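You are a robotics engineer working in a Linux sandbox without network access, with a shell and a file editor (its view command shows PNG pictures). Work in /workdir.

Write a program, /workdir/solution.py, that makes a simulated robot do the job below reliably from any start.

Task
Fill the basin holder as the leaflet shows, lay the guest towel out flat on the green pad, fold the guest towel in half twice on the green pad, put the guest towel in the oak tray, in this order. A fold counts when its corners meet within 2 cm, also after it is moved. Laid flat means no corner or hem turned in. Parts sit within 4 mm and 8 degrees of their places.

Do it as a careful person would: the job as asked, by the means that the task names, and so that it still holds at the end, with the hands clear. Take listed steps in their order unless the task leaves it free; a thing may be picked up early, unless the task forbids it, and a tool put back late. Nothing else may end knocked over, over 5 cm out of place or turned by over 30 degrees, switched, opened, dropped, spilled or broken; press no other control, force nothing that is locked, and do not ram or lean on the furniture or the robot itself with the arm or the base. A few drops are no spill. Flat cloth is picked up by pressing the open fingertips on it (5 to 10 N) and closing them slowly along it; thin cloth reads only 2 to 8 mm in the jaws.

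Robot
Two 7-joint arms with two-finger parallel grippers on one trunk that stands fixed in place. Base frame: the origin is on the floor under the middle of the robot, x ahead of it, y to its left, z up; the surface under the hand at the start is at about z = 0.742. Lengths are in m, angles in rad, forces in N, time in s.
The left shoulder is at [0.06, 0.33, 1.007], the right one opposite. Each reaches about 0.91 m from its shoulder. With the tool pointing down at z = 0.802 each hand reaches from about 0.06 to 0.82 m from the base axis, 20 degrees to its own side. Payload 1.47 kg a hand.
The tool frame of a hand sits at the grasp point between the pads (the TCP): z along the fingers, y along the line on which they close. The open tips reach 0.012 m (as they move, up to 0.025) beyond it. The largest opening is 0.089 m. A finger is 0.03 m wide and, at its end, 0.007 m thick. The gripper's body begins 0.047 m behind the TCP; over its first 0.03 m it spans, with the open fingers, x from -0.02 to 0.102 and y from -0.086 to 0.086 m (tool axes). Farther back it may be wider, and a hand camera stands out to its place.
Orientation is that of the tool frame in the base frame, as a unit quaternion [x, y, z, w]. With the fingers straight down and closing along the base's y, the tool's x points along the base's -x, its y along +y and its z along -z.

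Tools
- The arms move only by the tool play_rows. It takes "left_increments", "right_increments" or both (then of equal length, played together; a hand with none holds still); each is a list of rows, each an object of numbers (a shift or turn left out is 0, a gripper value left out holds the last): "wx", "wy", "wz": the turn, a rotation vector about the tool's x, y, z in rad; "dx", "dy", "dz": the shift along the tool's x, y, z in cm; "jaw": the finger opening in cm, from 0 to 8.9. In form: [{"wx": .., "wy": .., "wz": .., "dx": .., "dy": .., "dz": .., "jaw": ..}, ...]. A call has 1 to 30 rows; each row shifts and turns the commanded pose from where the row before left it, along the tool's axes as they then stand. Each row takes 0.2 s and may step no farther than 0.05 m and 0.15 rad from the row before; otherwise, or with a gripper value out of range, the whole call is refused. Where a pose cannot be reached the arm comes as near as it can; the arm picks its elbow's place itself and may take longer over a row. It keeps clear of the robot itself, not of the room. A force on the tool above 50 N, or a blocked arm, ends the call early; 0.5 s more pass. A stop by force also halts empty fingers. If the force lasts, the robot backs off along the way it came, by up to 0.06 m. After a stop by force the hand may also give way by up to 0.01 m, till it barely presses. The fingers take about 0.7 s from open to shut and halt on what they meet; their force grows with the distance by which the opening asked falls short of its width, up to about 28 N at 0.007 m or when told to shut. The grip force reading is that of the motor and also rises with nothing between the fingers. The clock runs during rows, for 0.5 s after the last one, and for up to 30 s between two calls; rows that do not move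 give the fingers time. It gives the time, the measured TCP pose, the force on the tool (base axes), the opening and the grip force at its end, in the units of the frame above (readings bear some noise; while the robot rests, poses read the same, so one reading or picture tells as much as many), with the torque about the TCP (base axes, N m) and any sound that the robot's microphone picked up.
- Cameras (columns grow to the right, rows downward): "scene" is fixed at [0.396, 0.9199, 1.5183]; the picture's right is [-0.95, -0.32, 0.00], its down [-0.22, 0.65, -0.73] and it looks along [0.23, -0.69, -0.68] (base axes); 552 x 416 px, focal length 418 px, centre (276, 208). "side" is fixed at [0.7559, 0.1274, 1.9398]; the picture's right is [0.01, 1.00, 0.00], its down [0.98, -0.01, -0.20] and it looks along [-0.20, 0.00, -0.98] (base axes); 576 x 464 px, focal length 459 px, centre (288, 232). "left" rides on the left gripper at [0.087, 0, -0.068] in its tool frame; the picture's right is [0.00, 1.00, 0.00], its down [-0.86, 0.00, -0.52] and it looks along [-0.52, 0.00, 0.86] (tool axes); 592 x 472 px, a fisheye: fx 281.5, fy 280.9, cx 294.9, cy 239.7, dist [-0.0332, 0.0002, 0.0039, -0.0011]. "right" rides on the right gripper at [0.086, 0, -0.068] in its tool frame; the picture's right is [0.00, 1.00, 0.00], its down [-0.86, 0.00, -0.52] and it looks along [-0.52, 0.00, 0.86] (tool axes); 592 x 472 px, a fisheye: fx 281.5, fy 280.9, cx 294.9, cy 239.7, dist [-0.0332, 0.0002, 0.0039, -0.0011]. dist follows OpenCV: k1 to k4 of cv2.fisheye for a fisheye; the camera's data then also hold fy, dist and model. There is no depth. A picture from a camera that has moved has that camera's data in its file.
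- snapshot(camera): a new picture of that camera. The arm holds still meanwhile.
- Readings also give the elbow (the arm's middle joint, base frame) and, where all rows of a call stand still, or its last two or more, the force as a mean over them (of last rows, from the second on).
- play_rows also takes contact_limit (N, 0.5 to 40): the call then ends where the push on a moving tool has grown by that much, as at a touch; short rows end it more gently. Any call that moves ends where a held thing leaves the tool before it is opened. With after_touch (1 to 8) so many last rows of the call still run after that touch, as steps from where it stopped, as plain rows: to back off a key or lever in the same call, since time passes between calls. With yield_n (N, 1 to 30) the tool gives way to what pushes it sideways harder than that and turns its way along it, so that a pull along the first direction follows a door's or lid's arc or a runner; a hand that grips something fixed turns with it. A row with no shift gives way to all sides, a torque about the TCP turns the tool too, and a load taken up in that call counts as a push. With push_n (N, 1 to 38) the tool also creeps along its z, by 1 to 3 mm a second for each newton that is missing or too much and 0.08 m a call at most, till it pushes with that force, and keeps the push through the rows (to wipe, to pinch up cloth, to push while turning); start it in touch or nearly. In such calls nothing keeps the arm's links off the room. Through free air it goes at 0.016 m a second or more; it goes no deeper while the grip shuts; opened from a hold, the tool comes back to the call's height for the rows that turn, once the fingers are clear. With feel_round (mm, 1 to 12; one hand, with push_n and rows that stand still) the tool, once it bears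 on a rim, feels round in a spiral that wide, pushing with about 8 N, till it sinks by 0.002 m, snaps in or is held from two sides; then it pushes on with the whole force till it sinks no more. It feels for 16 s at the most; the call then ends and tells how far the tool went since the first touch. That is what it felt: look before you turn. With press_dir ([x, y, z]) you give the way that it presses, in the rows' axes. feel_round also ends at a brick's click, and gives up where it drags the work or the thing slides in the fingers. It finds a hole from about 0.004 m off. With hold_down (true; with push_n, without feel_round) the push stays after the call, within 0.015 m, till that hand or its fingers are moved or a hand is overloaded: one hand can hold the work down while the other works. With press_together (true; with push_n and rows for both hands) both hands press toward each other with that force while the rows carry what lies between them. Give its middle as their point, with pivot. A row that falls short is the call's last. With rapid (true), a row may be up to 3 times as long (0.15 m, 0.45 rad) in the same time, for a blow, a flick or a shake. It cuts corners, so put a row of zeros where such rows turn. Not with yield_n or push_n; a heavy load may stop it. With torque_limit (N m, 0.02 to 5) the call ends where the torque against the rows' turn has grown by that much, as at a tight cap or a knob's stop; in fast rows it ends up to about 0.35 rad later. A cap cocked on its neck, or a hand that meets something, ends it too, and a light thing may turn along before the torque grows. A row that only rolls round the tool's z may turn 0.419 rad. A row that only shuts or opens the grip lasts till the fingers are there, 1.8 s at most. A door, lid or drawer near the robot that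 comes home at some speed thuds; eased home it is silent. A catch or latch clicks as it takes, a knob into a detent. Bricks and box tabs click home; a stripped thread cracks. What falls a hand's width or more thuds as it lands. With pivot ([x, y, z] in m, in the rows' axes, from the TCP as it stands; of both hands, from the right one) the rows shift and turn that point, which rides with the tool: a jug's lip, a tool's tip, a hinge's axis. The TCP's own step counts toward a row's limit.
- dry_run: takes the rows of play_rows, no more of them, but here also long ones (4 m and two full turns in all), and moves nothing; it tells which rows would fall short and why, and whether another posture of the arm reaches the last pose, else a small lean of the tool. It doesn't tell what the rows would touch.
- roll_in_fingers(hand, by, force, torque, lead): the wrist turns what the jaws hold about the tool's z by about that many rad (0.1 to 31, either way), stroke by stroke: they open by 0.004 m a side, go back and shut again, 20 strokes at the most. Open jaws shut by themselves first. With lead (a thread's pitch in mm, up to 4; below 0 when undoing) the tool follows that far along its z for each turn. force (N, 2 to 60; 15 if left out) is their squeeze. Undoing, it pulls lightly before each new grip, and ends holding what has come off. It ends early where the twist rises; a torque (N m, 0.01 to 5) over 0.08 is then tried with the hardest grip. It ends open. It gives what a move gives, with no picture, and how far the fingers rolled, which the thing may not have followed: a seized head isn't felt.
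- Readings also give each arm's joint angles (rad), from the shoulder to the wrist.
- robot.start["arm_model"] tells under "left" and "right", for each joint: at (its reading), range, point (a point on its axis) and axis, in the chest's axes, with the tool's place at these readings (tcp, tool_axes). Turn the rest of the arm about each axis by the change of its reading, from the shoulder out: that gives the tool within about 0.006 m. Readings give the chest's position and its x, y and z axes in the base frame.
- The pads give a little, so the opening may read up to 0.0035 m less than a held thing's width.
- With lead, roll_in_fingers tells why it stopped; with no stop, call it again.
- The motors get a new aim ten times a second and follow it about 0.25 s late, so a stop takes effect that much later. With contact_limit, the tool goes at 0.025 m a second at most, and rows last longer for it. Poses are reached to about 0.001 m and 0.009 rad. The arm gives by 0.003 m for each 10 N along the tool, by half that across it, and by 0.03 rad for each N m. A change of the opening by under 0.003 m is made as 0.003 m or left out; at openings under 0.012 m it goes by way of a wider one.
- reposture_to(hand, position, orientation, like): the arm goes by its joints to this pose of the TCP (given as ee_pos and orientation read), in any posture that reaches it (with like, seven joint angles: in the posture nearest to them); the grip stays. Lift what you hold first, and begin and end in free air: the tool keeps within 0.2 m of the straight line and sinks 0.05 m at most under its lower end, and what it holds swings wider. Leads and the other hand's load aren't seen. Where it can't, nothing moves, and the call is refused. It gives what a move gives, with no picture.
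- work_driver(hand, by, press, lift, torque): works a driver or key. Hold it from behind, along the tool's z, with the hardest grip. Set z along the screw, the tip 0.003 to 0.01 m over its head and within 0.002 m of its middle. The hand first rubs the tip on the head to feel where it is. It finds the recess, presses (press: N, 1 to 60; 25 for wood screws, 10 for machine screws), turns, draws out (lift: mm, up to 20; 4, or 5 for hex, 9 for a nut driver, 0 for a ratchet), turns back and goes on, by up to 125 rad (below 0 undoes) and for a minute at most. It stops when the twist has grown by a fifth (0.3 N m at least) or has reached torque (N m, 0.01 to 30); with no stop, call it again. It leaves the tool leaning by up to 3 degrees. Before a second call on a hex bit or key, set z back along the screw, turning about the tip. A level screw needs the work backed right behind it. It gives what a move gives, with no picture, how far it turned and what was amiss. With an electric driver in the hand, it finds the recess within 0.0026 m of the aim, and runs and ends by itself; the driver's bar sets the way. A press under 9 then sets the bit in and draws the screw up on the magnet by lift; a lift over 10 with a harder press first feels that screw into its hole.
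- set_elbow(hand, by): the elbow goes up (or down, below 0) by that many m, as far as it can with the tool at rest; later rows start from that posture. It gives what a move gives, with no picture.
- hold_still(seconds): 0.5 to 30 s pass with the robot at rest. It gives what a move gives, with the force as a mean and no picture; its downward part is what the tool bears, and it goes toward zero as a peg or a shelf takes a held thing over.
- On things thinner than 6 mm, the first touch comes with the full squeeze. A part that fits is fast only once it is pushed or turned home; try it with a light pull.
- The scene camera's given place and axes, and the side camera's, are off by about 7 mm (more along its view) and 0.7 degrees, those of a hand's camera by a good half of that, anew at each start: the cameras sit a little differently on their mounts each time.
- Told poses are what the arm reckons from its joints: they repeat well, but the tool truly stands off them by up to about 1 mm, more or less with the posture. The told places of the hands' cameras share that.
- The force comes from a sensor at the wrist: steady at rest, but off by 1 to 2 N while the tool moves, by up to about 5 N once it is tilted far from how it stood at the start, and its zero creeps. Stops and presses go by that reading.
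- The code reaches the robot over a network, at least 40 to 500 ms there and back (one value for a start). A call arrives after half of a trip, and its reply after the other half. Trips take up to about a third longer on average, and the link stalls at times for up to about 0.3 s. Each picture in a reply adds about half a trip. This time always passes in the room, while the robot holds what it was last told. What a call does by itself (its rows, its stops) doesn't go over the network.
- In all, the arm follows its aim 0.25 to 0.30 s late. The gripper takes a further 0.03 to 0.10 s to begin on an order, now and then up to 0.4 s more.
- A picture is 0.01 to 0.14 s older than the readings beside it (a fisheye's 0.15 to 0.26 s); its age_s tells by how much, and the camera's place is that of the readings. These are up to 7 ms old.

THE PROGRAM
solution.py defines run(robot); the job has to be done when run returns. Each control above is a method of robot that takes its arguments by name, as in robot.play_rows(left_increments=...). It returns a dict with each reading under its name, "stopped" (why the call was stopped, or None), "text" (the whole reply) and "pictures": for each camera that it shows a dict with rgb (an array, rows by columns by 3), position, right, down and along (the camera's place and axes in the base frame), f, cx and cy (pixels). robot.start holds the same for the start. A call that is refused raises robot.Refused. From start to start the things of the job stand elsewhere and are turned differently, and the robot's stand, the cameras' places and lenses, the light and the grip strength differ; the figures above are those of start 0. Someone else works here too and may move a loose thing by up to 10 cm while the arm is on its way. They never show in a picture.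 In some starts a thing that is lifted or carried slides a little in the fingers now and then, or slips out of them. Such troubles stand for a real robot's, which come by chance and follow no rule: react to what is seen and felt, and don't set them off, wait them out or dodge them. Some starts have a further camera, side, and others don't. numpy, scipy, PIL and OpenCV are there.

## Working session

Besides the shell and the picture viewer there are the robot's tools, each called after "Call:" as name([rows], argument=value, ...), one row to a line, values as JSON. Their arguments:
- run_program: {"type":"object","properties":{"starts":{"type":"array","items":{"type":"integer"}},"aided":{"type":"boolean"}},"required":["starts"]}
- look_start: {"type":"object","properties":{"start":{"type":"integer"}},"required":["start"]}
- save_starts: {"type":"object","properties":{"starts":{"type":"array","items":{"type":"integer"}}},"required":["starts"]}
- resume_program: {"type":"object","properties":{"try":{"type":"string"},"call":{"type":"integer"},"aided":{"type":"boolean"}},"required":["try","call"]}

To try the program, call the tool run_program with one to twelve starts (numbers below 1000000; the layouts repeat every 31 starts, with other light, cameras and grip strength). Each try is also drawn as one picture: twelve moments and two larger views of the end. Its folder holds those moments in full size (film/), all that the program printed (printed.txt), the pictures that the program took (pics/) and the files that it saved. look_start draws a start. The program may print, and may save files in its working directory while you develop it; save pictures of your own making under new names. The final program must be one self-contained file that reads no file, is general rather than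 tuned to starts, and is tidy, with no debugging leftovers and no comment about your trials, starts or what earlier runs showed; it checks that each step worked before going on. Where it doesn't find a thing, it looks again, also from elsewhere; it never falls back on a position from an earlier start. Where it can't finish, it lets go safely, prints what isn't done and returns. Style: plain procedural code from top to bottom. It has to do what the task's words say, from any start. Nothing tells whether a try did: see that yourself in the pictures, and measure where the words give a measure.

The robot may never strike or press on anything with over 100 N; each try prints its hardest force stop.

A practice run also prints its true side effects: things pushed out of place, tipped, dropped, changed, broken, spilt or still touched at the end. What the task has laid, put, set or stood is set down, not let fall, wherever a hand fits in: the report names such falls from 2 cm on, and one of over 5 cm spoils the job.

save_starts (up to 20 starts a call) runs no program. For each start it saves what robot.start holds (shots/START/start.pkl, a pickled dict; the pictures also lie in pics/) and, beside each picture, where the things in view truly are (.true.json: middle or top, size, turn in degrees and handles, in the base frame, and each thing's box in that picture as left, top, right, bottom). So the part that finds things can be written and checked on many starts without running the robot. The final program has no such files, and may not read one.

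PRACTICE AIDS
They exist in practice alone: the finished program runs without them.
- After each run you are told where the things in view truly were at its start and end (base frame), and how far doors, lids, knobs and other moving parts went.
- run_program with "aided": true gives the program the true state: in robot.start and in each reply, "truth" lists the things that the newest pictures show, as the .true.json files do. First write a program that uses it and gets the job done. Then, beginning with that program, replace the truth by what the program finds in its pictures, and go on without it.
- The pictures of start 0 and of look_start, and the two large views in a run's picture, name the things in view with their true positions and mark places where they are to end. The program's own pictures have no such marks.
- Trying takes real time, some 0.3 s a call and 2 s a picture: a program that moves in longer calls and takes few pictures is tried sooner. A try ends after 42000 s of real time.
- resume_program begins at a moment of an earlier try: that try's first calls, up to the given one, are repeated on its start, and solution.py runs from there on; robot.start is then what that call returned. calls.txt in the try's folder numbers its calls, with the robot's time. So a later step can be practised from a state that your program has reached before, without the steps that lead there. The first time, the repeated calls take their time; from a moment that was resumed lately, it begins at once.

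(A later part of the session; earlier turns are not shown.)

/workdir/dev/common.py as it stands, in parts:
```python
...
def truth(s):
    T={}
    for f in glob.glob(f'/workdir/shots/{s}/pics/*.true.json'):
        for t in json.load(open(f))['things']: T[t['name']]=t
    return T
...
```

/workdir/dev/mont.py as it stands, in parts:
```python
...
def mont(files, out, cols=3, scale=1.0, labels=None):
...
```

```bash
cd /workdir; cat dev/p0_head.py dev/p1_motion.py dev/build.sh dev/dbg.py
```

```text
"""Fill the basin holder, lay the guest towel flat, fold it twice and put it in the oak tray."""
import cv2
import numpy as np
from scipy import ndimage
from scipy.optimize import least_squares
from scipy.spatial.transform import Rotation

HANDS = ("left", "right")
OTHER = {"left": "right", "right": "left"}
SIDE = {"left": 1.0, "right": -1.0}
UP = np.array([0.0, 0.0, 1.0])

# Sizes of the things, in m.
TABLE_Z = 0.740
PAD_Z = 0.742
PAD_HALF = np.array([0.22, 0.25])
TOWEL_LONG, TOWEL_SHORT = 0.43, 0.28

# What the program has learnt so far: the last readings, the commanded poses, the things' places.
known = {}


class Trouble(Exception):
    """A step did not work."""


# ---------------------------------------------------------------- geometry

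def unit(v):
    v = np.asarray(v, float)
    return v / (np.linalg.norm(v) + 1e-12)


def wrap(angle):
    return (angle + np.pi) % (2 * np.pi) - np.pi


def bearing(v):
    return np.arctan2(v[1], v[0])


def heading(angle):
    return np.array([np.cos(angle), np.sin(angle)])


def across(v):
    """The level vector a quarter turn to the left of v."""
    return np.array([-v[1], v[0]])


def at(xy, z):
    return np.array([xy[0], xy[1], z], float)


def spin(vector):
    return Rotation.from_rotvec(np.asarray(vector, float)).as_matrix()


def turn_between(a, b):
    return Rotation.from_matrix(a.T @ b).as_rotvec()


def tool(yaw, lean=0.0, towards=None):
    """Tool axes: fingers down, camera on the side of yaw, the tips leaning to the bearing given."""
    c, s = np.cos(yaw), np.sin(yaw)
    towards = yaw if towards is None else towards
    return spin(-lean * at(across(heading(towards)), 0)) @ np.array([[c, s, 0], [s, -c, 0], [0, 0, -1.0]])


def tip_reach(opening):
    """How far the fingertips stand beyond the TCP at this opening."""
    return np.sqrt(0.055 ** 2 - (opening / 2 - 0.009) ** 2) - 0.030


# ---------------------------------------------------------------- the arms

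def shoulder(hand):
    return known["chest"] + known["chest_axes"] @ known["model"][hand]["point"][0]


def outward(hand, point):
    return bearing(np.asarray(point)[:2] - shoulder(hand)[:2])


def stretch_of(hand, point, axes):
    """How far from the shoulder the wrist has to be for this pose; the arm spans 0.649 m."""
    wrist = point - 0.247 * axes[:, 2] - shoulder(hand)
    along = wrist @ axes[:, 2]
    return np.hypot(along, np.linalg.norm(wrist - along * axes[:, 2]) - 0.076)


def in_reach(hand, point, axes):
    return stretch_of(hand, point, axes) < 0.636


def leaning(hand, point, yaw, least=0.0):
    """The pose at this point that leans outward no more than the reach asks for."""
    for lean in np.arange(least, 1.4, 0.04):
        axes = tool(yaw, lean, outward(hand, point))
        if stretch_of(hand, point, axes) < 0.62:
            break
    return np.asarray(point, float), axes


def easy_yaw(hand, point, yaw):
    """Of yaw and its opposite, the one with the last joint nearer to the middle of its range."""
    out = outward(hand, point)
    return out + wrap(2 * (yaw - out)) / 2


def forward(hand, joints):
    """The TCP, the tool axes, and the joints' points and axes at these joint angles."""
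    model = known["model"][hand]
    turn, shift, points, axes = known["chest_axes"], known["chest"], [], []
    for point, axis, angle in zip(np.array(model["point"]), model["axis"], np.subtract(joints, model["at"])):
        points.append(turn @ point + shift)
        axes.append(turn @ unit(axis))
        step = spin(unit(axis) * angle)
        shift, turn = shift + turn @ (point - step @ point), turn @ step
    return turn @ model["tcp"] + shift, turn @ np.array(model["tool_axes"]).T, np.array(points), np.array(axes)


def inverse(hand, point, axes, joints=None):
    """Joint angles for a pose, elbow up unless others are given to begin from; None if out of reach."""
    model = known["model"][hand]
    low, high = np.array(model["range"]).T
    if joints is None:
        out = outward(hand, point)
        joints = np.array([out * model["axis"][0][2], 0.2, 0, 1.6, 0, 1.3, SIDE[hand] * wrap(bearing(axes[:, 0]) - out)])
    for _ in range(60):
        tcp, now, points, pivots = forward(hand, joints)
        miss = np.r_[point - tcp, 0.3 * now @ turn_between(now, axes)]
        if np.linalg.norm(miss) < 5e-4:
            return joints
        slope = np.r_[np.cross(pivots, tcp - points).T, 0.3 * pivots.T]
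        step = slope.T @ np.linalg.solve(slope @ slope.T + 1e-4 * np.eye(6), miss)
        joints = np.clip(joints + step * min(1, 0.3 / np.abs(step).max()), low + 0.05, high - 0.05)
    return None


def pose(hand):
    reply = known["reply"]
    return np.array(reply[hand + "_ee_pos"], float), Rotation.from_quat(reply[hand + "_orientation"]).as_matrix()


def opening(hand):
    return known["reply"][hand + "_opening"]


def force(hand):
    return np.array(known["reply"][hand + "_force"], float)


def call(control, **arguments):
    reply = getattr(known["robot"], control)(**arguments)
    if "left_ee_pos" in reply:
        known["reply"] = reply
    dbg_reply(control, reply)  #DBG
    return reply


def rows_along(poses, costs, count, ease):
    """So many rows that lead through the poses; costs is the running length of the way in rows."""
    share = np.arange(1, count + 1) / count
    if ease:
        share = share - 0.6 * np.sin(2 * np.pi * share) / (2 * np.pi)
    rows, (point, axes) = [], poses[0]
    for cost in share * costs[-1]:
        leg = min(np.searchsorted(costs, cost, "right"), len(poses) - 1)
        part = (cost - costs[leg - 1]) / (costs[leg] - costs[leg - 1])
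        (p0, a0), (p1, a1) = poses[leg - 1], poses[leg]
        next_point, next_axes = p0 + part * (p1 - p0), a0 @ spin(part * turn_between(a0, a1))
        values = np.r_[100 * axes.T @ (next_point - point), turn_between(axes, next_axes)]
        rows.append(dict(zip(("dx", "dy", "dz", "wx", "wy", "wz"), values.tolist())))
        point, axes = next_point, next_axes
    return rows


def play(rows, **options):
    """Play each hand's rows together. Tells whether they all ran."""
    for first in range(0, len(next(iter(rows.values()))), 30):
        reply = call("play_rows", **{hand + "_increments": part[first:first + 30] for hand, part in rows.items()}, **options)
        if reply["stopped"] or "out of reach" in reply["text"]:
            known["aim"].update({hand: pose(hand) for hand in rows})
            return False
    return True


def move(ways, speed=0.24, jaw=None, ease=False, rest=0, **options):
    """Lead each hand through its way, a list of points or (point, axes). Tells whether they all arrived."""
    plans = {}
    for hand, way in ways.items():
        poses = [known["aim"][hand]]
        for stop in way:
            poses.append(stop if isinstance(stop, tuple) else (np.asarray(stop, float), poses[-1][1]))
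        legs = [max(np.linalg.norm(b[0] - a[0]) / (0.2 * speed), np.linalg.norm(turn_between(a[1], b[1])) / 0.145, 1e-6)
                for a, b in zip(poses, poses[1:])]
        plans[hand] = poses, np.r_[0, np.cumsum(legs)]
    count = int(np.ceil(max(costs[-1] for _, costs in plans.values()) * (1.6 if ease else 1)))
    rows = {hand: rows_along(*plan, count, ease) + [{"dz": 0.0}] * rest for hand, plan in plans.items()}
    if jaw is not None:
        for hand in rows:
            rows[hand][0]["jaw"] = 100.0 * jaw
    if not play(rows, **options):
        return False
    for hand, (poses, _) in plans.items():
        astray = np.linalg.norm(pose(hand)[0] - poses[-1][0]) > 0.012
        known["aim"][hand] = pose(hand) if astray else poses[-1]
    return True


def go(ways, **options):
    """A move that has to arrive."""
    if not move(ways, **options):
        raise Trouble("a move was cut short: %s" % (known["reply"]["stopped"] or "out of reach"))


def aimed(hand, shift=0.0):
    return known["aim"][hand][0] + shift


def set_jaws(hands, width):
    play({hand: [{"jaw": 100.0 * width}] for hand in hands})


def reposture(hand, point, axes):
    """Go to a pose by the joints, elbow up."""
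    joints = inverse(hand, point, axes)
    if joints is None:
        raise Trouble("no posture for the %s arm" % hand)
    call("reposture_to", hand=hand, position=np.asarray(point, float).tolist(),
         orientation=Rotation.from_matrix(axes).as_quat().tolist(), like=joints.tolist())
    known["aim"][hand] = pose(hand)


def wake(robot):
    start = robot.start
    known.clear()
    known.update(robot=robot, reply=start, model=start["arm_model"], chest=np.array(start["chest position"], float),
                 chest_axes=np.array(start["chest axes"], float).T, mount={}, tint={})
    known["aim"] = {hand: pose(hand) for hand in HANDS}


#!/bin/bash
# usage: build.sh [final] files...
cd /workdir
if [ "$1" = final ]; then shift; cat dev/p0_head.py "$@" | grep -v '#DBG' > solution.py
else cat dev/p0_head.py dev/dbg.py "$@" > solution.py; fi
python3 -m py_compile solution.py && wc -l solution.py
import time as _time, pickle as _pickle
_D={'t0':_time.time(),'n':0,'truth':{}}
def dbg(*a):
    np.set_printoptions(precision=3,suppress=True,linewidth=200)
    with open('log.txt','a') as f: print(f"[{known['reply']['time']:.0f}/{_time.time()-_D['t0']:.0f} c{_D['n']}]",*a,file=f)
def dbg_reply(control,r):
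    _D['n']+=1
    if 'truth' in r: _D['truth'].update({t['name']:t for t in r['truth']})
    for line in r['text'].split('\n'):
        if not line.startswith(('time','left_','right_','chest','left joints','right joints','taken','stops so far')): dbg('   !',control,line[:150])
def dbg_state(tag,hands=None):
    r=known['reply'];t=_D['truth'].get('guest towel',{})
    dbg(tag,*[f"{h[0]}{np.round(r[h+'_ee_pos'],3).tolist()} F{r[h+'_force']} o{r[h+'_opening']*1000:.1f}" for h in (hands or HANDS)])
    if t: dbg('      T',str(t['own_corners']).replace(' ','').replace('0.','.'),t['lies_open'],t['top_z'],{k:v for k,v in t.items() if k not in('own_corners','lies_open','top_z','name','corners','centre','box')} or '')
def dbg_image(tag,im):
    cv2.imwrite(f"d{_D['n']:03d}_{tag}.png",np.ascontiguousarray(np.clip(im,0,255).astype(np.uint8)[...,::-1]))
def dbg_dump(tag,obj):
    _pickle.dump(obj,open(f"d{_D['n']:03d}_{tag}.pkl",'wb'))
```

```bash
cd /workdir; cat dev/p2_camera.py dev/t_cal.py dev/common.py
```

```text
# ---------------------------------------------------------------- the hand cameras

def view_of(hand, picture):
    """A hand's picture with its colours as logs of red and blue over green, and the parts free of the gripper."""
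    rgb = picture["rgb"].astype(np.float32)
    logs = np.log(cv2.GaussianBlur(rgb, (0, 0), 0.8) + 2)
    view = dict(picture, hand=hand, rgb=rgb, light=logs[..., 1], tint=logs[..., [0, 2]] - logs[..., 1:2])
    rows, columns = np.indices(rgb.shape[:2])
    inside = np.hypot(columns - view["cx"], rows - view["cy"]) < 1.02 * view["f"]
    body = rows > view["cy"] + 0.55 * view["f"]
    dark = (rgb.max(-1) < 62) & (rows > view["cy"]) & (np.abs(view["tint"]).max(-1) < 0.3)
    fingers = cv2.morphologyEx(dark.astype(np.uint8), cv2.MORPH_CLOSE, np.ones((11, 11), np.uint8))
    fingers = cv2.morphologyEx(fingers, cv2.MORPH_OPEN, np.ones((5, 5), np.uint8))
    view["free"] = inside & ~body & (cv2.dilate(fingers, np.ones((9, 9), np.uint8)) == 0)
    green = view["free"] & (view["tint"][..., 0] < -0.09) & (view["tint"][..., 1] < -0.05) & (view["light"] > 4.2)
    if green.sum() > 8000 or hand not in known["tint"]:
        known["tint"][hand] = np.median(view["tint"][green], axis=0) if green.any() else np.array([-0.21, -0.25])
    view["red"], view["blue"] = np.moveaxis(view["tint"] - known["tint"][hand], -1, 0).astype(np.float32)
    return view


def look(hand):
    return view_of(hand, call("snapshot", camera=hand)["pictures"][hand])


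def camera_pose(view, mount=None):
    """The camera's place and axes, with its mount's error taken out."""
    mount = known["mount"].get(view["hand"], np.zeros(6)) if mount is None else mount
    axes = np.array([view["right"], view["down"], view["along"]], float).T
    return view["position"] + axes @ mount[:3], axes @ spin(mount[3:])


def bend(view, angle):
    k = view["dist"]
    return angle * (1 + angle ** 2 * (k[0] + angle ** 2 * (k[1] + angle ** 2 * (k[2] + angle ** 2 * k[3]))))


def project(view, points):
    """The pixels of points in the base frame."""
    origin, axes = camera_pose(view)
    x, y, z = np.moveaxis((np.asarray(points, float) - origin) @ axes, -1, 0)
    radius = np.hypot(x, y) + 1e-12
    scale = bend(view, np.minimum(np.arctan2(radius, z), 1.6)) / radius
    return np.stack([view["cx"] + view["f"] * scale * x, view["cy"] + view["fy"] * scale * y], -1)


def rays(view, pixels, mount=None):
    """The camera's place and the directions in which it sees these pixels."""
    origin, axes = camera_pose(view, mount)
    pixels = np.asarray(pixels, float)
    x, y = (pixels[..., 0] - view["cx"]) / view["f"], (pixels[..., 1] - view["cy"]) / view["fy"]
    radius = np.hypot(x, y) + 1e-12
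    angle = radius
    for _ in range(6):
        angle = angle + radius - bend(view, angle)
    return origin, np.stack([np.sin(angle) * x / radius, np.sin(angle) * y / radius, np.cos(angle)], -1) @ axes.T


def on_level(view, pixels, z, mount=None):
    """Where the pixels' rays meet the level z, as x and y."""
    origin, ways = rays(view, pixels, mount)
    return origin[:2] + ways[..., :2] * (z - origin[2]) / np.minimum(ways[..., 2:], -1e-3)


def sample(image, pixels):
    """An image's values at a two-dimensional array of pixels."""
    return cv2.remap(image.astype(np.float32), pixels.astype(np.float32), None, cv2.INTER_LINEAR)


def on_z(xy, z):
    return np.concatenate([xy, np.broadcast_to(z, np.shape(xy)[:-1])[..., None]], -1)


def largest(mask):
    labels, count = ndimage.label(mask)
    return labels == 1 + np.argmax(np.bincount(labels.ravel())[1:]) if count else np.zeros(mask.shape, bool)


def pad_colour(view):
    return view["free"] & (np.abs(view["red"]) < 0.13) & (np.abs(view["blue"]) < 0.13)


def table_colour(view):
    return view["free"] & (np.abs(view["red"] - 0.3) < 0.07) & (np.abs(view["blue"] - 0.02) < 0.09)


# ---------------------------------------------------------------- the pad, and the cameras' mounts

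def pad_axes(pad=None):
    yaw = (known["pad"] if pad is None else pad)[2]
    return np.array([heading(yaw), across(heading(yaw))]).T


def pad_point(x, y):
    """The point x beyond and y to the left of the pad's middle."""
    return known["pad"][:2] + pad_axes() @ [x, y]


def pad_local(xy):
    return (np.asarray(xy)[..., :2] - known["pad"][:2]) @ pad_axes()


def rough_pad(views):
    """The pad's middle and turn from the green in these views, or None."""
    grid = np.moveaxis(np.mgrid[0.15:1.15:0.004, -0.6:0.6:0.004], 0, -1)
    green = np.zeros(grid.shape[:2], bool)
    for view in views:
        green |= sample(pad_colour(view), project(view, on_z(grid, PAD_Z))) > 0.5
    green = largest(ndimage.binary_opening(green, np.ones((7, 7))))
    if green.sum() < 5000:
        return None
    middle, size, degrees = cv2.minAreaRect(grid[green].astype(np.float32))
    if np.abs(np.sort(size) - 2 * PAD_HALF).max() > 0.05:
        return None
    return np.r_[middle, wrap(4 * np.radians(degrees)) / 4]


def pad_edge_pixels(view, width):
    """Pixels on the pad's edges, sought within width of where they should be, and each edge's normal."""
    offsets = np.linspace(-width, width, 41)
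    spots, normals = [], []
    for normal in np.array([[1.0, 0], [-1, 0], [0, 1], [0, -1]]):
        reach = np.abs(across(normal)) @ PAD_HALF - 0.02
        for along in np.arange(-reach, reach, 0.008):
            spots.append(normal * PAD_HALF + along * across(normal))
            normals.append(normal)
    spots, normals = np.array(spots), np.array(normals)
    lines = known["pad"][:2] + (spots[:, None] + offsets[:, None] * normals[:, None]) @ pad_axes().T
    pixels = project(view, on_z(lines, PAD_Z))
    redness = sample(view["rgb"][..., 0], pixels)
    inner, outer = redness[:, :4].mean(1), redness[:, -4:].mean(1)
    good = (sample(pad_colour(view), pixels)[:, :4].min(1) > 0.9) & (sample(view["free"], pixels).min(1) > 0.9)
    good &= (sample(view["red"], pixels)[:, -3] > 0.22) & (sample(view["blue"], pixels)[:, -3] < 0.15) & (outer > 1.3 * inner)
    share = (redness - inner[:, None]) / (outer - inner + 1e-6)[:, None]
    after = np.clip(np.argmax(share > 0.5, axis=1), 1, 40)
    each = np.arange(len(spots))
    part = (0.5 - share[each, after - 1]) / (share[each, after] - share[each, after - 1] + 1e-9)
    found = pixels[each, after - 1] + np.clip(part, 0, 1)[:, None] * (pixels[each, after] - pixels[each, after - 1])
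    return found[good], normals[good]


def calibrate(views):
    """Fit the pad's place and the errors of the cameras' mounts to the pad's edges in these views."""
    def misses(values):
        out = [values[3:15] / np.tile([0.004] * 3 + [0.007] * 3, 2)]
        for view, (pixels, normals) in zip(views, edges):
            mount = values[3:9] if view["hand"] == "left" else values[9:15]
            seen = on_level(view, pixels, PAD_Z, mount)
            distance = np.linalg.norm(on_z(seen, PAD_Z) - view["position"], axis=1)
            local = (seen - values[:2]) @ pad_axes(values)
            beyond = (local * normals).sum(1) - np.abs(normals) @ PAD_HALF
            out.append(beyond / distance ** 2 * (view["position"][2] - PAD_Z) * view["f"] - values[15])
        return np.concatenate(out)

    values = np.r_[known["pad"], np.zeros(13)]
    for width in (0.022, 0.012, 0.01):
        edges = [pad_edge_pixels(view, width) for view in views]
        values = least_squares(misses, values, loss="soft_l1", f_scale=0.5, x_scale=[0.003] * 15 + [1]).x
        known["pad"], known["mount"] = values[:3], {"left": values[3:9], "right": values[9:15]}
    dbg("calibrated", np.round(values * 1000, 1).tolist(), [len(e[0]) for e in edges], np.median(np.abs(misses(values))))  #DBG


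def find_pad():
    """Look at the pad with both hands from several sides; this also settles the cameras' mounts."""
    views = [view_of(hand, known["robot"].start["pictures"][hand]) for hand in HANDS]
    reposture("left", np.array([0.45, 0.30, 1.06]), tool(-0.5))
    reposture("right", np.array([0.45, -0.20, 1.06]), tool(0.4))
    for left, right in (((0.50, 0.16), (0.50, -0.16)), ((0.58, 0.28), (0.58, -0.04)), ((0.58, 0.04), (0.58, -0.28))):
        go({"left": [leaning("left", at(left, 1.06), 0.0, 0.2)], "right": [leaning("right", at(right, 1.06), 0.0, 0.2)]}, rest=1)
        views += [look(hand) for hand in HANDS]
        known["pad"] = rough_pad(views)
        if known["pad"] is not None:
            break
    else:
        raise Trouble("the green pad was not found")
    go({hand: [leaning(hand, at(pad_point(-0.06, SIDE[hand] * 0.2), 0.97), -SIDE[hand] * np.pi / 2)] for hand in HANDS}, rest=1)
    views += [look(hand) for hand in HANDS]
    calibrate(views)
    return views


import sys,glob; sys.path.insert(0,'dev')
from common import load_pic,truth,start,save
exec(''.join(open(f'dev/{f}.py').read() for f in('p0_head','p1_motion','p2_camera')))
def dbg(*a): print(*a)
class R: pass
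for s in (2,13,16,19):
    R.start=start(s); wake(R)
    vs=[view_of(f[:-4].split('_')[-1],load_pic(f)) for f in sorted(glob.glob(f'runs/006_start{s}/pics/*t.png'))]
    known['pad']=rough_pad(vs[:2]+vs[-2:]); print(s,known['pad'],truth(s)['green pad']['top'], [np.round(np.median((v['tint'])[pad_colour(v)],0),3).tolist() for v in vs if v['hand']=='left'])
    calibrate(vs)
    for h in HANDS:
        j=inverse(h,np.array([0.6,0.1*SIDE[h],0.8]),tool(1.5)); print(h,j)
import json,glob,pickle,numpy as np,cv2
def load_pic(path):
    d=json.load(open(path[:-4]+'.json'))
    for k in ('position','right','down','along','dist'):
        if k in d: d[k]=np.array(d[k],float)
    d['rgb']=cv2.imread(path)[:,:,::-1].copy()
    return d
def truth(s):
    T={}
    for f in glob.glob(f'/workdir/shots/{s}/pics/*.true.json'):
        for t in json.load(open(f))['things']: T[t['name']]=t
    return T
def start(s): return pickle.load(open(f'/workdir/shots/{s}/start.pkl','rb'))
def project(c,P):
    P=np.asarray(P,float)-c['position']
    x,y,z=P@c['right'],P@c['down'],P@c['along']
    if c.get('model')=='fisheye':
        r=np.hypot(x,y)+1e-12;th=np.arctan2(r,z);k=c['dist']
        td=th*(1+k[0]*th**2+k[1]*th**4+k[2]*th**6+k[3]*th**8)
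        return np.stack([c['cx']+c['f']*td*x/r,c['cy']+c['fy']*td*y/r],-1)
    return np.stack([c['cx']+c['f']*x/z,c['cy']+c['f']*y/z],-1)
def save(p,rgb): cv2.imwrite(p,np.ascontiguousarray(rgb[:,:,::-1]))
```

```bash
cd /workdir; cat dev/lib0.py dev/e3.py; python3 - <<'E'
import json
d=json.load(open('shots/0/pics/'+sorted(__import__('os').listdir('shots/0/pics'))[0]))
print(sorted(__import__('os').listdir('shots/0/pics')))
import sys; sys.path.insert(0,'dev')
from common import *
for k,v in truth(0).items(): print(k,v)
E
```

```text
import numpy as np, time, pickle, cv2
from scipy.spatial.transform import Rotation as Rot
HANDS=('left','right')
S={}
def unit(v):
    v=np.asarray(v,float); return v/(np.linalg.norm(v)+1e-12)
def rotv(v): return Rot.from_rotvec(np.asarray(v,float)).as_matrix()
def call(name,**k):
    r=getattr(S['robot'],name)(**k)
    if 'left_ee_pos' in r: S['r']=r
    if 'truth' in r: S['truth']={t['name']:t for t in r['truth']}
    for line in r['text'].split('\n'):
        if not line.startswith(('time','left_','right_','chest','left joints','right joints','taken')): print('   !',name,line[:300])
    if r.get('stopped'): print('   stopped:',r['stopped'])
    return r
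def pose(h):
    r=S['r']; return np.array(r[h+'_ee_pos'],float), Rot.from_quat(r[h+'_orientation']).as_matrix()
def tool(yaw,tilt=0,tdir=None):
    """fingers down, tool x (camera side) towards azimuth yaw; fingers lean by tilt towards azimuth tdir"""
    c,s=np.cos(yaw),np.sin(yaw)
    R=np.array([[c,s,0],[s,-c,0],[0,0,-1.]])
    d=yaw if tdir is None else tdir
    return rotv(tilt*np.array([np.sin(d),-np.cos(d),0]))@R
def resample(h,way,step,turn,n=None):
    pts=[pose(h)]
    for w in way:
        p,R=w if isinstance(w,tuple) else (w,None)
        pts.append((np.asarray(p,float),pts[-1][1] if R is None else R))
    cost=[max(np.linalg.norm(b[0]-a[0])/step,Rot.from_matrix(a[1].T@b[1]).magnitude()/turn,1e-6) for a,b in zip(pts,pts[1:])]
    return pts,np.r_[0,np.cumsum(cost)]
def rows_for(pts,cum,n,ease):
    u=np.linspace(0,1,n+1)
    if ease: u=u-0.6*np.sin(2*np.pi*u)/(2*np.pi)
    out=[];p0,R0=pts[0]
    for s in u[1:]*cum[-1]:
        i=min(np.searchsorted(cum,s,'right')-1,len(pts)-2); f=(s-cum[i])/(cum[i+1]-cum[i])
        p=pts[i][0]+f*(pts[i+1][0]-pts[i][0]); R=pts[i][1]@rotv(f*Rot.from_matrix(pts[i][1].T@pts[i+1][1]).as_rotvec())
        d=R0.T@(p-p0)*100; w=Rot.from_matrix(R0.T@R).as_rotvec()
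        out.append(dict(zip(('dx','dy','dz','wx','wy','wz'),map(float,np.r_[d,w]))))
        p0,R0=p,R
    return out
def move(ways,step=0.048,turn=0.145,jaw=None,ease=False,**k):
    plan={h:resample(h,w,step,turn) for h,w in ways.items()}
    n=int(np.ceil(max(c[-1] for _,c in plan.values())*(1.6 if ease else 1)))
    n=max(n,1)
    rows={h:rows_for(p,c,n,ease) for h,(p,c) in plan.items()}
    for h in rows:
        if jaw is not None: rows[h][0]['jaw']=float(jaw*100)
    for i in range(0,n,30):
        r=call('play_rows',**{h+'_increments':v[i:i+30] for h,v in rows.items()},**k)
        if r['stopped']: break
    return r
def jaws(hs,w,n=1,**k):
    if isinstance(hs,str): hs=[hs]
    return call('play_rows',**{h+'_increments':[{'jaw':float(100*v)} for v in np.clip(np.linspace(S['r'][h+'_opening'],w,n+1)[1:],0,0.089)] for h in hs},**k)
def snap(c): return call('snapshot',camera=c)['pictures'][c]
def fk(h,q):
    m=S['model'][h];R=np.eye(3);t=np.array(S['chest'],float);pts=[];axs=[]
    for i in range(7):
        a=np.array(m['axis'][i]);p=np.array(m['point'][i])
        pts.append(R@p+t);axs.append(R@a)
        Ri=rotv(unit(a)*(q[i]-m['at'][i]));t=t+R@(p-Ri@p);R=R@Ri
    return R@m['tcp']+t,R@np.array(m['tool_axes']).T,np.array(pts),np.array(axs)
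def ik(h,p,R,q0=None):
    m=S['model'][h];lo,hi=np.array(m['range']).T
    sh=np.array(m['point'][0])+S['chest'];az=np.arctan2(p[1]-sh[1],p[0]-sh[0])
    q=np.array([az*m['axis'][0][2],0.2,0,1.6,0,1.3,0]) if q0 is None else np.array(q0,float)
    for it in range(80):
        pp,RR,pts,axs=fk(h,q)
        e=np.r_[p-pp,0.3*Rot.from_matrix(R@RR.T).as_rotvec()]
        if np.linalg.norm(e)<3e-4: break
        J=np.r_[np.cross(axs,pp-pts).T,0.3*axs.T]
        dq=J.T@np.linalg.solve(J@J.T+1e-4*np.eye(6),e)
        q=np.clip(q+dq*min(1,0.3/np.abs(dq).max()),lo+0.05,hi-0.05)
    return q,np.linalg.norm(e)
def repost(h,p,R):
    q,e=ik(h,np.array(p),R)
    return call('reposture_to',hand=h,position=list(map(float,p)),orientation=list(map(float,Rot.from_matrix(R).as_quat())),like=list(map(float,q)))
def init(robot):
    S['robot']=robot;S['r']=robot.start
    if 'arm_model' in robot.start:
        S['model']=robot.start['arm_model']
    else: S['model']=pickle.load(open('/workdir/shots/0/start.pkl','rb'))['arm_model']
    S['chest']=np.array([0,0,1.007])
    if 'truth' in robot.start: S['truth']={t['name']:t for t in robot.start['truth']}
def corners(): return np.array(S['truth']['guest towel']['own_corners'])
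def st(tag=''):
    r=S['r'];np.set_printoptions(precision=3,suppress=True,linewidth=200)
    print(f"[{r['time']:.1f} real {time.time()-S.setdefault('t0',time.time()):.0f}] {tag}")
    for h in HANDS: print('    ',h,r[h+'_ee_pos'],'F',r[h+'_force'],'o',r[h+'_opening'],r[h+'_grasp_force'],'q',np.round(r[h+'_joint angles'],2))
    t=S.get('truth',{}).get('guest towel')
    if t: print('     towel',t['own_corners'],t['lies_open'],t['top_z'],{k:v for k,v in t.items() if k not in('own_corners','lies_open','top_z','name','corners','centre','box')})
SH={'left':np.array([0.06,0.33,1.007]),'right':np.array([0.06,-0.33,1.007])}
def wrap(a): return (a+np.pi)%(2*np.pi)-np.pi
def azim(v): return np.arctan2(v[1],v[0])
def span(h,p,R):
    c=p-0.247*R[:,2]-SH[h]; ax=c@R[:,2]
    return np.hypot(ax,np.linalg.norm(c-ax*R[:,2])-0.076)
def lean(h,p,yaw,least=0):
    p=np.asarray(p,float)
    for t in np.arange(least,1.4,0.05):
        R=tool(yaw,t,azim(p-SH[h]))
        if span(h,p,R)<0.63: break
    return p,R
def near_yaw(h,p,yaw):
    a=azim(np.asarray(p)-SH[h])
    return a+wrap(2*(yaw-a))/2
def brief(tag):
    r=S['r'];t=S.get('truth',{}).get('guest towel',{})
    print(f"[{r['time']:.1f}/{time.time()-S.setdefault('t0',time.time()):.0f}] {tag}",*[f"{h[0]} {np.round(r[h+'_ee_pos'],3).tolist()} F{r[h+'_force']} o{r[h+'_opening']*1000:.1f}" for h in HANDS])
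    if t: print('      ',t['own_corners'],t['lies_open'],t['top_z'],{k:v for k,v in t.items() if k not in('own_corners','lies_open','top_z','name','corners','centre','box')})
PAD=0.742
def pinch(spec,w=0.04,n=6,press=0.002):
    """spec: hand -> (xy, yaw)"""
    ways={}
    for h,(g,yaw) in spec.items():
        g=np.array([g[0],g[1],PAD+0.024]); p,R=lean(h,g,yaw)
        p=p+[0,0,0.015*np.sqrt(max(0,1-R[2,2]**2))]-0.024*(R[:,2]-[0,0,-1])
        ways[h]=[(p+[0,0,0.07],R),(p+[0,0,0.015],R)]
    move(ways,jaw=w)
    move({h:[v[1][0]-[0,0,0.015+press]] for h,v in ways.items()},step=0.006); brief('down')
    call('play_rows',**{h+'_increments':[{'jaw':float(100*v),'dx':0.01*(-1)**i} for i,v in enumerate(np.linspace(w,0,n+1)[1:])] for h in spec}); brief('shut')
def run(robot):
    init(robot); brief('start')
    T=S['truth']; pad=np.array(T['green pad']['top']) if 'green pad' in T else np.array(T['oak tray']['centre'])+[0.04,0.39,0]
    x0=pad[0]-0.07; y0=pad[1]
    repost('left',[0.42,0.3,1.0],tool(-0.3))
    C=corners(); m=np.array(S['truth']['guest towel']['centre'])
    d=unit((m-C[2])*[1,1,0]); g=C[2]+0.018*d
    yaw=near_yaw('right',g,azim(d))
    repost('right',[0.55,-0.15,0.95],tool(yaw))
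    pinch({'right':(g,yaw)})
    p=pose('right')[0]
    move({'right':[p+[0,0,0.1],lean('right',[x0,y0+0.02,1.15],yaw),lean('right',[x0,y0+0.08,1.26],yaw)]},step=0.045); brief('up')
    move({'right':[lean('right',[x0,y0-0.05,1.10],yaw),lean('right',[x0,y0-0.36,0.93],yaw)],'left':[lean('left',[x0-0.05,y0+0.08,0.95],-0.4,0.3)]},step=0.035); brief('laid')
    snap('left')
    C=corners(); d=unit((C[2]-C[0])*[1,1,0]); g=C[0]+0.018*d
    yl=near_yaw('left',g,azim(d))
    pinch({'left':(g,yl)})
    xf=x0+0.12
    move({'left':[pose('left')[0]+[0,0,0.1],lean('left',[xf,y0+0.16,1.03],yl)],'right':[lean('right',[xf,y0-0.29,1.03],yaw)]},step=0.04); brief('diag')
    snap('scene')
    xn=pad[0]-0.19
    move({'left':[lean('left',[xn+0.12,y0+0.16,0.87],yl),lean('left',[xn,y0+0.13,0.80],yl)],'right':[lean('right',[xn+0.12,y0-0.29,0.87],yaw),lean('right',[xn,y0-0.31,0.83],yaw)]},step=0.03); brief('W')
    move({'left':[pose('left')[0]+[0,0,0.002]]},jaw=0.04)
    move({'left':[pose('left')[0]+[0,0,0.1],lean('left',[x0+0.02,y0+0.03,0.98],-0.4,0.3)]}); brief('look')
    snap('left')
    C=corners(); k=1 if C[1][1]>C[3][1] else 3
    d=unit(unit((C[0]-C[k])*[1,1,0])+unit((C[2]-C[k])*[1,1,0])); g=C[k]+0.018*d
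    yl=near_yaw('left',g,azim(d))
    pinch({'left':(g,yl)})
    xf=pad[0]+0.06
    move({'left':[pose('left')[0]+[0,0,0.1],lean('left',[xf,y0+0.16,1.05],yl)],'right':[lean('right',[xf,y0-0.23,1.05],yaw)]},step=0.04); brief('edge')
    snap('scene')
    move({'left':[lean('left',[xn+0.14,y0+0.16,0.87],yl),lean('left',[xn+0.02,y0+0.16,0.775],yl)],'right':[lean('right',[xn+0.14,y0-0.23,0.87],yaw),lean('right',[xn+0.02,y0-0.23,0.775],yaw)]},step=0.03); brief('laid')
    move({h:[pose(h)[0]+[0,0,0.002]] for h in HANDS},jaw=0.04)
    move({'left':[pose('left')[0]+[0,0,0.1],lean('left',[x0-0.03,y0+0.1,1.0],-0.4,0.4)],'right':[pose('right')[0]+[0,0,0.1],lean('right',[x0-0.03,y0-0.2,1.0],0.4,0.4)]}); brief('look')
    snap('left');snap('right')
['000_left.json', '000_left.png', '000_left.true.json', '000_right.json', '000_right.png', '000_right.true.json', '000_scene.json', '000_scene.png', '000_scene.true.json', '000_side.json', '000_side.png', '000_side.true.json']
basin holder {'name': 'basin holder', 'centre': [0.518, 0.32, 0.757], 'size': [0.243, 0.072, 0.03], 'yaw': -7.0, 'tilt': 2, 'foot_top_z': [0.74, 0.773], 'box': [230, 146, 283, 289]}
toothbrush tube {'name': 'toothbrush tube', 'centre': [0.695, 0.483, 0.79], 'size': [0.02, 0.02, 0.1], 'yaw': -123.0, 'tilt': 0, 'foot_top_z': [0.74, 0.84], 'box': [336, 294, 355, 338]}
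tooth beaker {'name': 'tooth beaker', 'centre': [0.389, 0.453, 0.783], 'size': [0.056, 0.055, 0.085], 'yaw': 157.0, 'tilt': 0, 'foot_top_z': [0.74, 0.825], 'box': [320, 126, 372, 179]}
mouthwash bottle {'name': 'mouthwash bottle', 'centre': [0.704, 0.383, 0.782], 'size': [0.03, 0.03, 0.083], 'yaw': -61.0, 'tilt': 0, 'foot_top_z': [0.74, 0.823], 'box': [284, 297, 300, 336]}
hand cream bottle {'name': 'hand cream bottle', 'centre': [0.625, 0.579, 0.782], 'size': [0.03, 0.03, 0.083], 'yaw': -63.0, 'tilt': 0, 'foot_top_z': [0.74, 0.823], 'box': [386, 264, 411, 291]}
wrapped soap {'name': 'wrapped soap', 'centre': [0.485, 0.554, 0.762], 'size': [0.018, 0.05, 0.045], 'yaw': 132.0, 'tilt': 0, 'foot_top_z': [0.74, 0.785], 'box': [382, 190, 413, 227]}
guest towel {'name': 'guest towel', 'centre': [0.539, -0.01, 0.763], 'corners': [[0.424, 0.002, 0.757], [0.63, -0.158, 0.748], [0.645, -0.011, 0.745], [0.54, 0.113, 0.757]], 'top_z': 0.805, 'own_corners': [[0.43, 0.007, 0.745], [0.505, -0.079, 0.746], [0.63, -0.158, 0.748], [0.448, 0.001, 0.804]], 'lies_open': 0.26, 'box': [65, 176, 148, 283]}
green pad {'name': 'green pad', 'top': [0.578, 0.05, 0.742], 'size': [0.5, 0.44], 'yaw': -90.0}
towel tray {'name': 'towel tray', 'top': [0.538, -0.34, 0.746], 'size': [0.203, 0.318], 'yaw': -90.0}
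oak tray {'name': 'oak tray', 'centre': [0.538, -0.34, 0.754], 'size': [0.215, 0.33, 0.028], 'yaw': -90.0, 'tilt': 0, 'foot_top_z': [0.74, 0.768], 'box': [-11, 161, 68, 294]}
```

View /workdir/start0/pics/000_side.png

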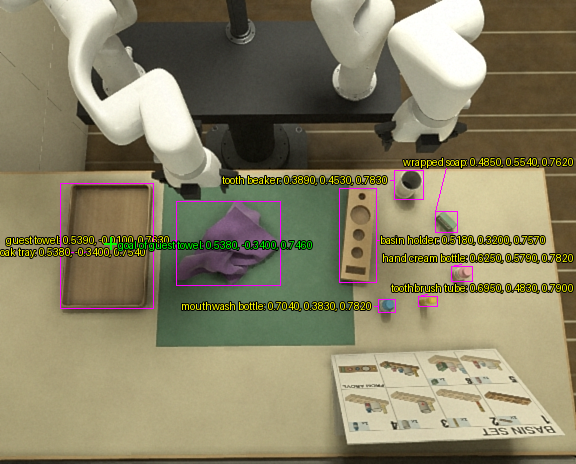

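View /workdir/start0/pics/000_scene.png

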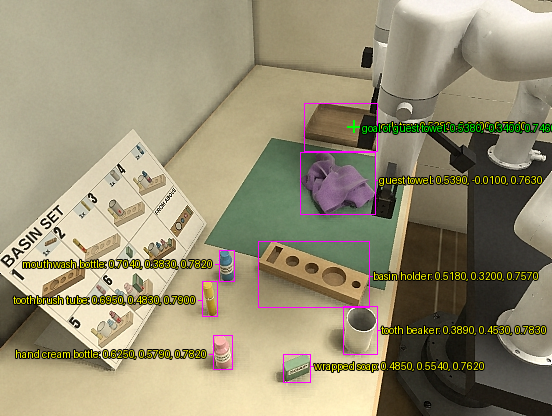

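```bash
cd /workdir; ls runs; ls runs/006_start2/pics runs/006_start2/film; cat dev/mont.py; cat runs/006_start2/printed.txt | cut -c1-260 | head -70
```

```text
003_start0
004_start0
004_start1
004_start3
005_start0
005_start17
006_start1
006_start13
006_start15
006_start16
006_start19
006_start2
006_start26
006_start3
runs/006_start2/film:
00_0s.png
01_8s.png
02_19s.png
03_26s.png
04_38s.png
05_40s.png
06_40s.png
07_48s.png
08_59s.png
09_63s.png
10_71s.png
11_71s.png

runs/006_start2/pics:
000_left.json
000_left.png
000_right.json
000_right.png
000_scene.json
000_scene.png
000_side.json
000_side.png
011_left.json
011_left.png
017_scene.json
017_scene.png
022_left.json
022_left.png
028_scene.json
028_scene.png
033_left.json
033_left.png
034_right.json
034_right.png
import sys, cv2, numpy as np
def mont(files, out, cols=3, scale=1.0, labels=None):
    ims=[]
    for i,f in enumerate(files):
        im=cv2.imread(f) if isinstance(f,str) else f
        if im is None: im=np.zeros((100,100,3),np.uint8)
        im=cv2.resize(im,None,fx=scale,fy=scale,interpolation=cv2.INTER_AREA if scale<1 else cv2.INTER_CUBIC)
        lab=labels[i] if labels else (f[-34:] if isinstance(f,str) else str(i))
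        cv2.putText(im,str(lab),(4,14),0,0.45,(0,0,255),1)
        ims.append(im)
    h=max(i.shape[0] for i in ims); w=max(i.shape[1] for i in ims)
    rows=(len(ims)+cols-1)//cols
    M=np.zeros((rows*h,cols*w,3),np.uint8)
    for k,im in enumerate(ims):
        M[k//cols*h:k//cols*h+im.shape[0],k%cols*w:k%cols*w+im.shape[1]]=im
    cv2.imwrite(out,M)
if __name__=='__main__':
    mont(sys.argv[4:],sys.argv[1],int(sys.argv[2]),float(sys.argv[3]))
[0.0/-0] start l [0.317, 0.638, 1.055] F[0.0, 0.0, 0.0] o88.7 r [0.435, -0.158, 0.998] F[0.0, 0.0, 0.0] o88.7
       [[0.475, -0.03, 0.745], [0.566, -0.099, 0.745], [0.742, -0.119, 0.745], [0.503, -0.047, 0.793]] 0.26 0.797 {}
[11.5/37] down l [0.42, 0.3, 1.0] F[0.0, 0.3, -0.2] o88.7 r [0.727, -0.109, 0.769] F[-1.6, -0.9, 8.6] o40.9
       [[0.475, -0.03, 0.745], [0.566, -0.099, 0.745], [0.742, -0.12, 0.745], [0.503, -0.047, 0.792]] 0.26 0.797 {}
[19.1/109] shut l [0.42, 0.3, 1.0] F[0.1, 0.3, -0.2] o88.7 r [0.726, -0.114, 0.77] F[-4.6, -6.3, 11.1] o6.5
       [[0.475, -0.031, 0.745], [0.566, -0.099, 0.746], [0.745, -0.125, 0.745], [0.505, -0.049, 0.792]] 0.25 0.797 {}
[22.3/142] up l [0.42, 0.3, 1.0] F[-0.3, 0.4, -0.1] o88.7 r [0.557, 0.03, 1.252] F[0.0, 0.4, -1.1] o4.0
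       [[0.513, 0.168, 0.781], [0.565, 0.027, 0.843], [0.584, 0.026, 1.232], [0.511, 0.001, 1.038]] 0.15 1.252 {}
[26.1/177] laid l [0.508, 0.03, 0.949] F[0.0, 0.5, -0.2] o88.7 r [0.559, -0.406, 0.929] F[0.3, 0.8, -0.1] o4.0
       [[0.511, 0.028, 0.745], [0.559, -0.124, 0.744], [0.578, -0.417, 0.903], [0.498, -0.292, 0.749]] 0.38 0.933 {}
[30.2/213] down l [0.514, 0.01, 0.769] F[-2.9, 2.0, 7.6] o38.9 r [0.559, -0.407, 0.929] F[0.3, -0.1, -0.4] o4.0
       [[0.511, 0.028, 0.745], [0.559, -0.124, 0.744], [0.577, -0.418, 0.903], [0.497, -0.292, 0.749]] 0.38 0.933 {}
[37.6/302] shut l [0.516, 0.009, 0.77] F[1.6, -1.0, 6.0] o6.8 r [0.559, -0.407, 0.929] F[0.5, 0.0, -0.3] o4.0
       [[0.514, 0.026, 0.755], [0.559, -0.124, 0.744], [0.578, -0.418, 0.902], [0.498, -0.293, 0.749]] 0.36 0.933 {}
[40.2/330] diag l [0.678, 0.108, 1.025] F[-0.1, -0.1, -0.5] o5.9 r [0.678, -0.338, 1.03] F[0.4, 0.4, 0.0] o4.0
       [[0.675, 0.125, 1.01], [0.678, -0.011, 0.779], [0.696, -0.349, 1.003], [0.646, -0.218, 0.847]] 0.27 1.033 {}
[43.5/365] W l [0.437, 0.08, 0.8] F[0.0, 0.1, 0.1] o5.9 r [0.439, -0.361, 0.83] F[1.0, 0.4, 0.0] o4.0
       [[0.435, 0.097, 0.786], [0.649, -0.035, 0.748], [0.458, -0.371, 0.804], [0.561, -0.245, 0.745]] 0.52 0.834 {}
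[47.7/400] look l [0.577, -0.019, 0.981] F[-0.3, 0.3, -0.2] o40.0 r [0.439, -0.361, 0.83] F[0.9, 0.4, -0.4] o4.0
       [[0.411, 0.09, 0.752], [0.649, -0.035, 0.748], [0.457, -0.371, 0.804], [0.561, -0.245, 0.745]] 0.53 0.834 {}
[51.8/437] down l [0.632, -0.04, 0.769] F[-3.8, 1.8, 7.2] o40.9 r [0.439, -0.361, 0.83] F[0.8, 0.2, -0.1] o4.0
       [[0.411, 0.09, 0.752], [0.649, -0.035, 0.748], [0.457, -0.371, 0.804], [0.561, -0.245, 0.745]] 0.53 0.834 {}
[59.1/507] shut l [0.634, -0.04, 0.77] F[-0.4, 0.1, 6.3] o4.9 r [0.439, -0.36, 0.83] F[1.1, 0.7, -0.2] o4.0
       [[0.42, 0.094, 0.746], [0.654, -0.033, 0.751], [0.457, -0.371, 0.804], [0.561, -0.245, 0.745]] 0.52 0.834 {}
[63.1/550] edge l [0.685, 0.11, 1.044] F[-0.2, -0.6, -0.4] o2.3 r [0.688, -0.281, 1.05] F[0.4, 1.0, -0.2] o4.0
       [[0.697, 0.095, 0.756], [0.705, 0.116, 1.029], [0.706, -0.292, 1.023], [0.636, -0.317, 0.844]] 0.15 1.054 {}
[66.5/597] laid l [0.458, 0.11, 0.775] F[-0.2, -0.8, -0.1] o2.3 r [0.458, -0.28, 0.776] F[2.3, 1.2, 3.2] o4.0
       [[0.709, 0.092, 0.745], [0.475, 0.116, 0.758], [0.477, -0.29, 0.75], [0.566, -0.311, 0.744]] 0.73 0.78 {}
[70.5/627] look l [0.528, 0.05, 1.0] F[-0.1, -0.1, -0.1] o40.3 r [0.527, -0.251, 1.001] F[0.3, 0.3, 0.5] o40.0
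       [[0.709, 0.092, 0.745], [0.46, 0.122, 0.752], [0.453, -0.294, 0.76], [0.566, -0.311, 0.744]] 0.76 0.778 {}
```

```bash
cd /workdir; python3 dev/mont.py v/a.png 3 0.9 runs/006_start2/pics/{011_left,022_left,028_scene,033_left,034_right}.png runs/006_start13/pics/033_left.png
```

```text
(no output)
```

View /workdir/v/a.png

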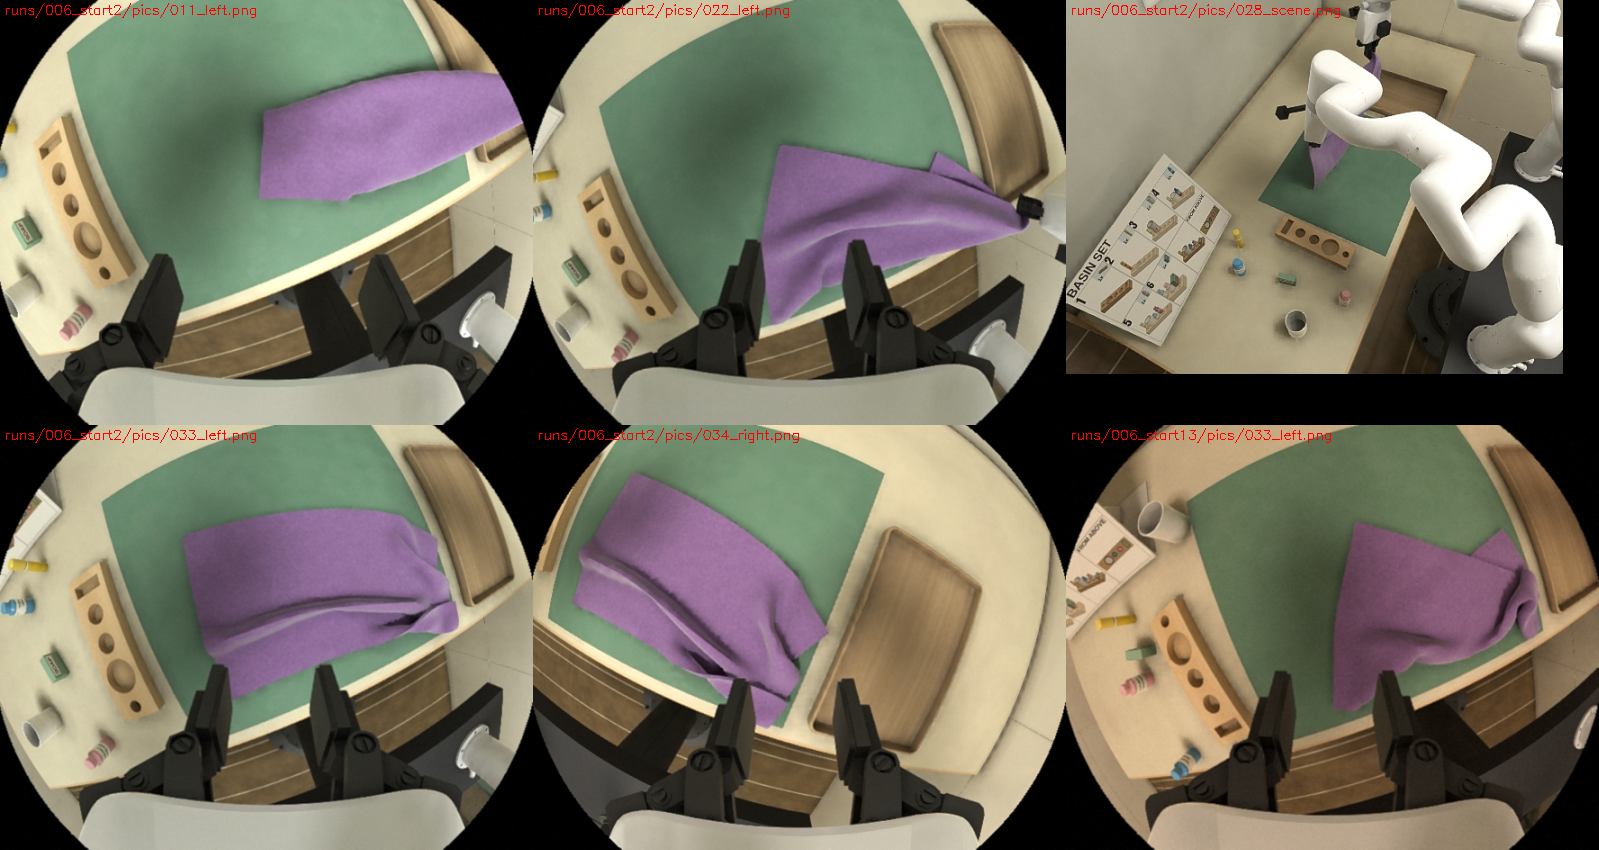

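```bash
cd /workdir; cat > dev/map.py <<'E'
import sys; sys.path.insert(0,'dev')
from common import *
from mont import mont
ims=[];S=300
def px(p): return (int((0.8-p[1])*S*0.75),int((1.12-p[0])*S*0.75))
def box(im,c,size,yaw,col):
    a=np.radians(yaw);u=np.array([np.cos(a),np.sin(a)]);v=np.array([-u[1],u[0]])
    P=[np.array(c[:2])+i*u*size[0]/2+j*v*size[1]/2 for i,j in((1,1),(1,-1),(-1,-1),(-1,1))]
    cv2.polylines(im,[np.array([px(p) for p in P])],True,col,1,cv2.LINE_AA); return np.array(P)
for s in range(31):
    T=truth(s); im=np.full((200,310,3),255,np.uint8)
    pad=T['green pad']['top'] if 'green pad' in T else np.array(T['oak tray']['centre'])+[.04,.39,0]
    box(im,pad,[.44,.5],0,(0,160,0))
    for n,t in T.items():
        if 'size' in t and 'centre' in t:
            col={'basin holder':(0,80,200),'oak tray':(0,80,120)}.get(n,(200,0,0))
            P=box(im,t['centre'],t['size'],t['yaw'],col)
            if n=='basin holder':
                L=P-np.array(pad[:2]); k=np.argmin(L[:,1])
                if L[k,1]<0.27: print(s,np.round(pad[:2],3),np.round(L,2).tolist())
    t=T.get('guest towel')
    if t:
        cv2.polylines(im,[np.array([px(p) for p in t['corners']])],True,(200,0,200),1)
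        cv2.circle(im,px(t['own_corners'][2]),3,(200,0,200),-1)
    ims.append(im)
mont(ims,'v/map.png',6,1.0)
E
python3 dev/map.py
```

```text
0 [0.578 0.05 ] [[0.06, 0.29], [0.06, 0.22], [-0.18, 0.25], [-0.18, 0.32]]
4 [0.628 0.   ] [[-0.22, 0.31], [-0.21, 0.38], [0.03, 0.34], [0.02, 0.27]]
5 [0.628 0.05 ] [[-0.02, 0.14], [-0.08, 0.16], [-0.01, 0.39], [0.06, 0.37]]
6 [ 0.578 -0.05 ] [[0.1, 0.22], [0.05, 0.16], [-0.14, 0.32], [-0.09, 0.38]]
7 [ 0.578 -0.1  ] [[-0.2, 0.31], [-0.16, 0.37], [0.04, 0.24], [0.0, 0.18]]
9 [0.528 0.   ] [[-0.12, 0.35], [-0.06, 0.39], [0.07, 0.18], [0.01, 0.14]]
10 [0.528 0.   ] [[0.03, 0.34], [0.03, 0.27], [-0.21, 0.28], [-0.21, 0.35]]
11 [0.578 0.05 ] [[-0.19, 0.26], [-0.2, 0.33], [0.04, 0.35], [0.05, 0.28]]
12 [ 0.628 -0.05 ] [[-0.19, 0.35], [-0.13, 0.4], [0.03, 0.22], [-0.02, 0.17]]
14 [0.628 0.   ] [[0.0, 0.35], [0.02, 0.28], [-0.21, 0.21], [-0.23, 0.28]]Traceback (most recent call last):
  File "/workdir/dev/map.py", line 12, in <module>
    pad=T['green pad']['top'] if 'green pad' in T else np.array(T['oak tray']['centre'])+[.04,.39,0]
                                                                ~^^^^^^^^^^^^
KeyError: 'oak tray'
```

View /workdir/v/map.png

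```text
The path /workdir/v/map.png does not exist. Please provide a valid path.
```

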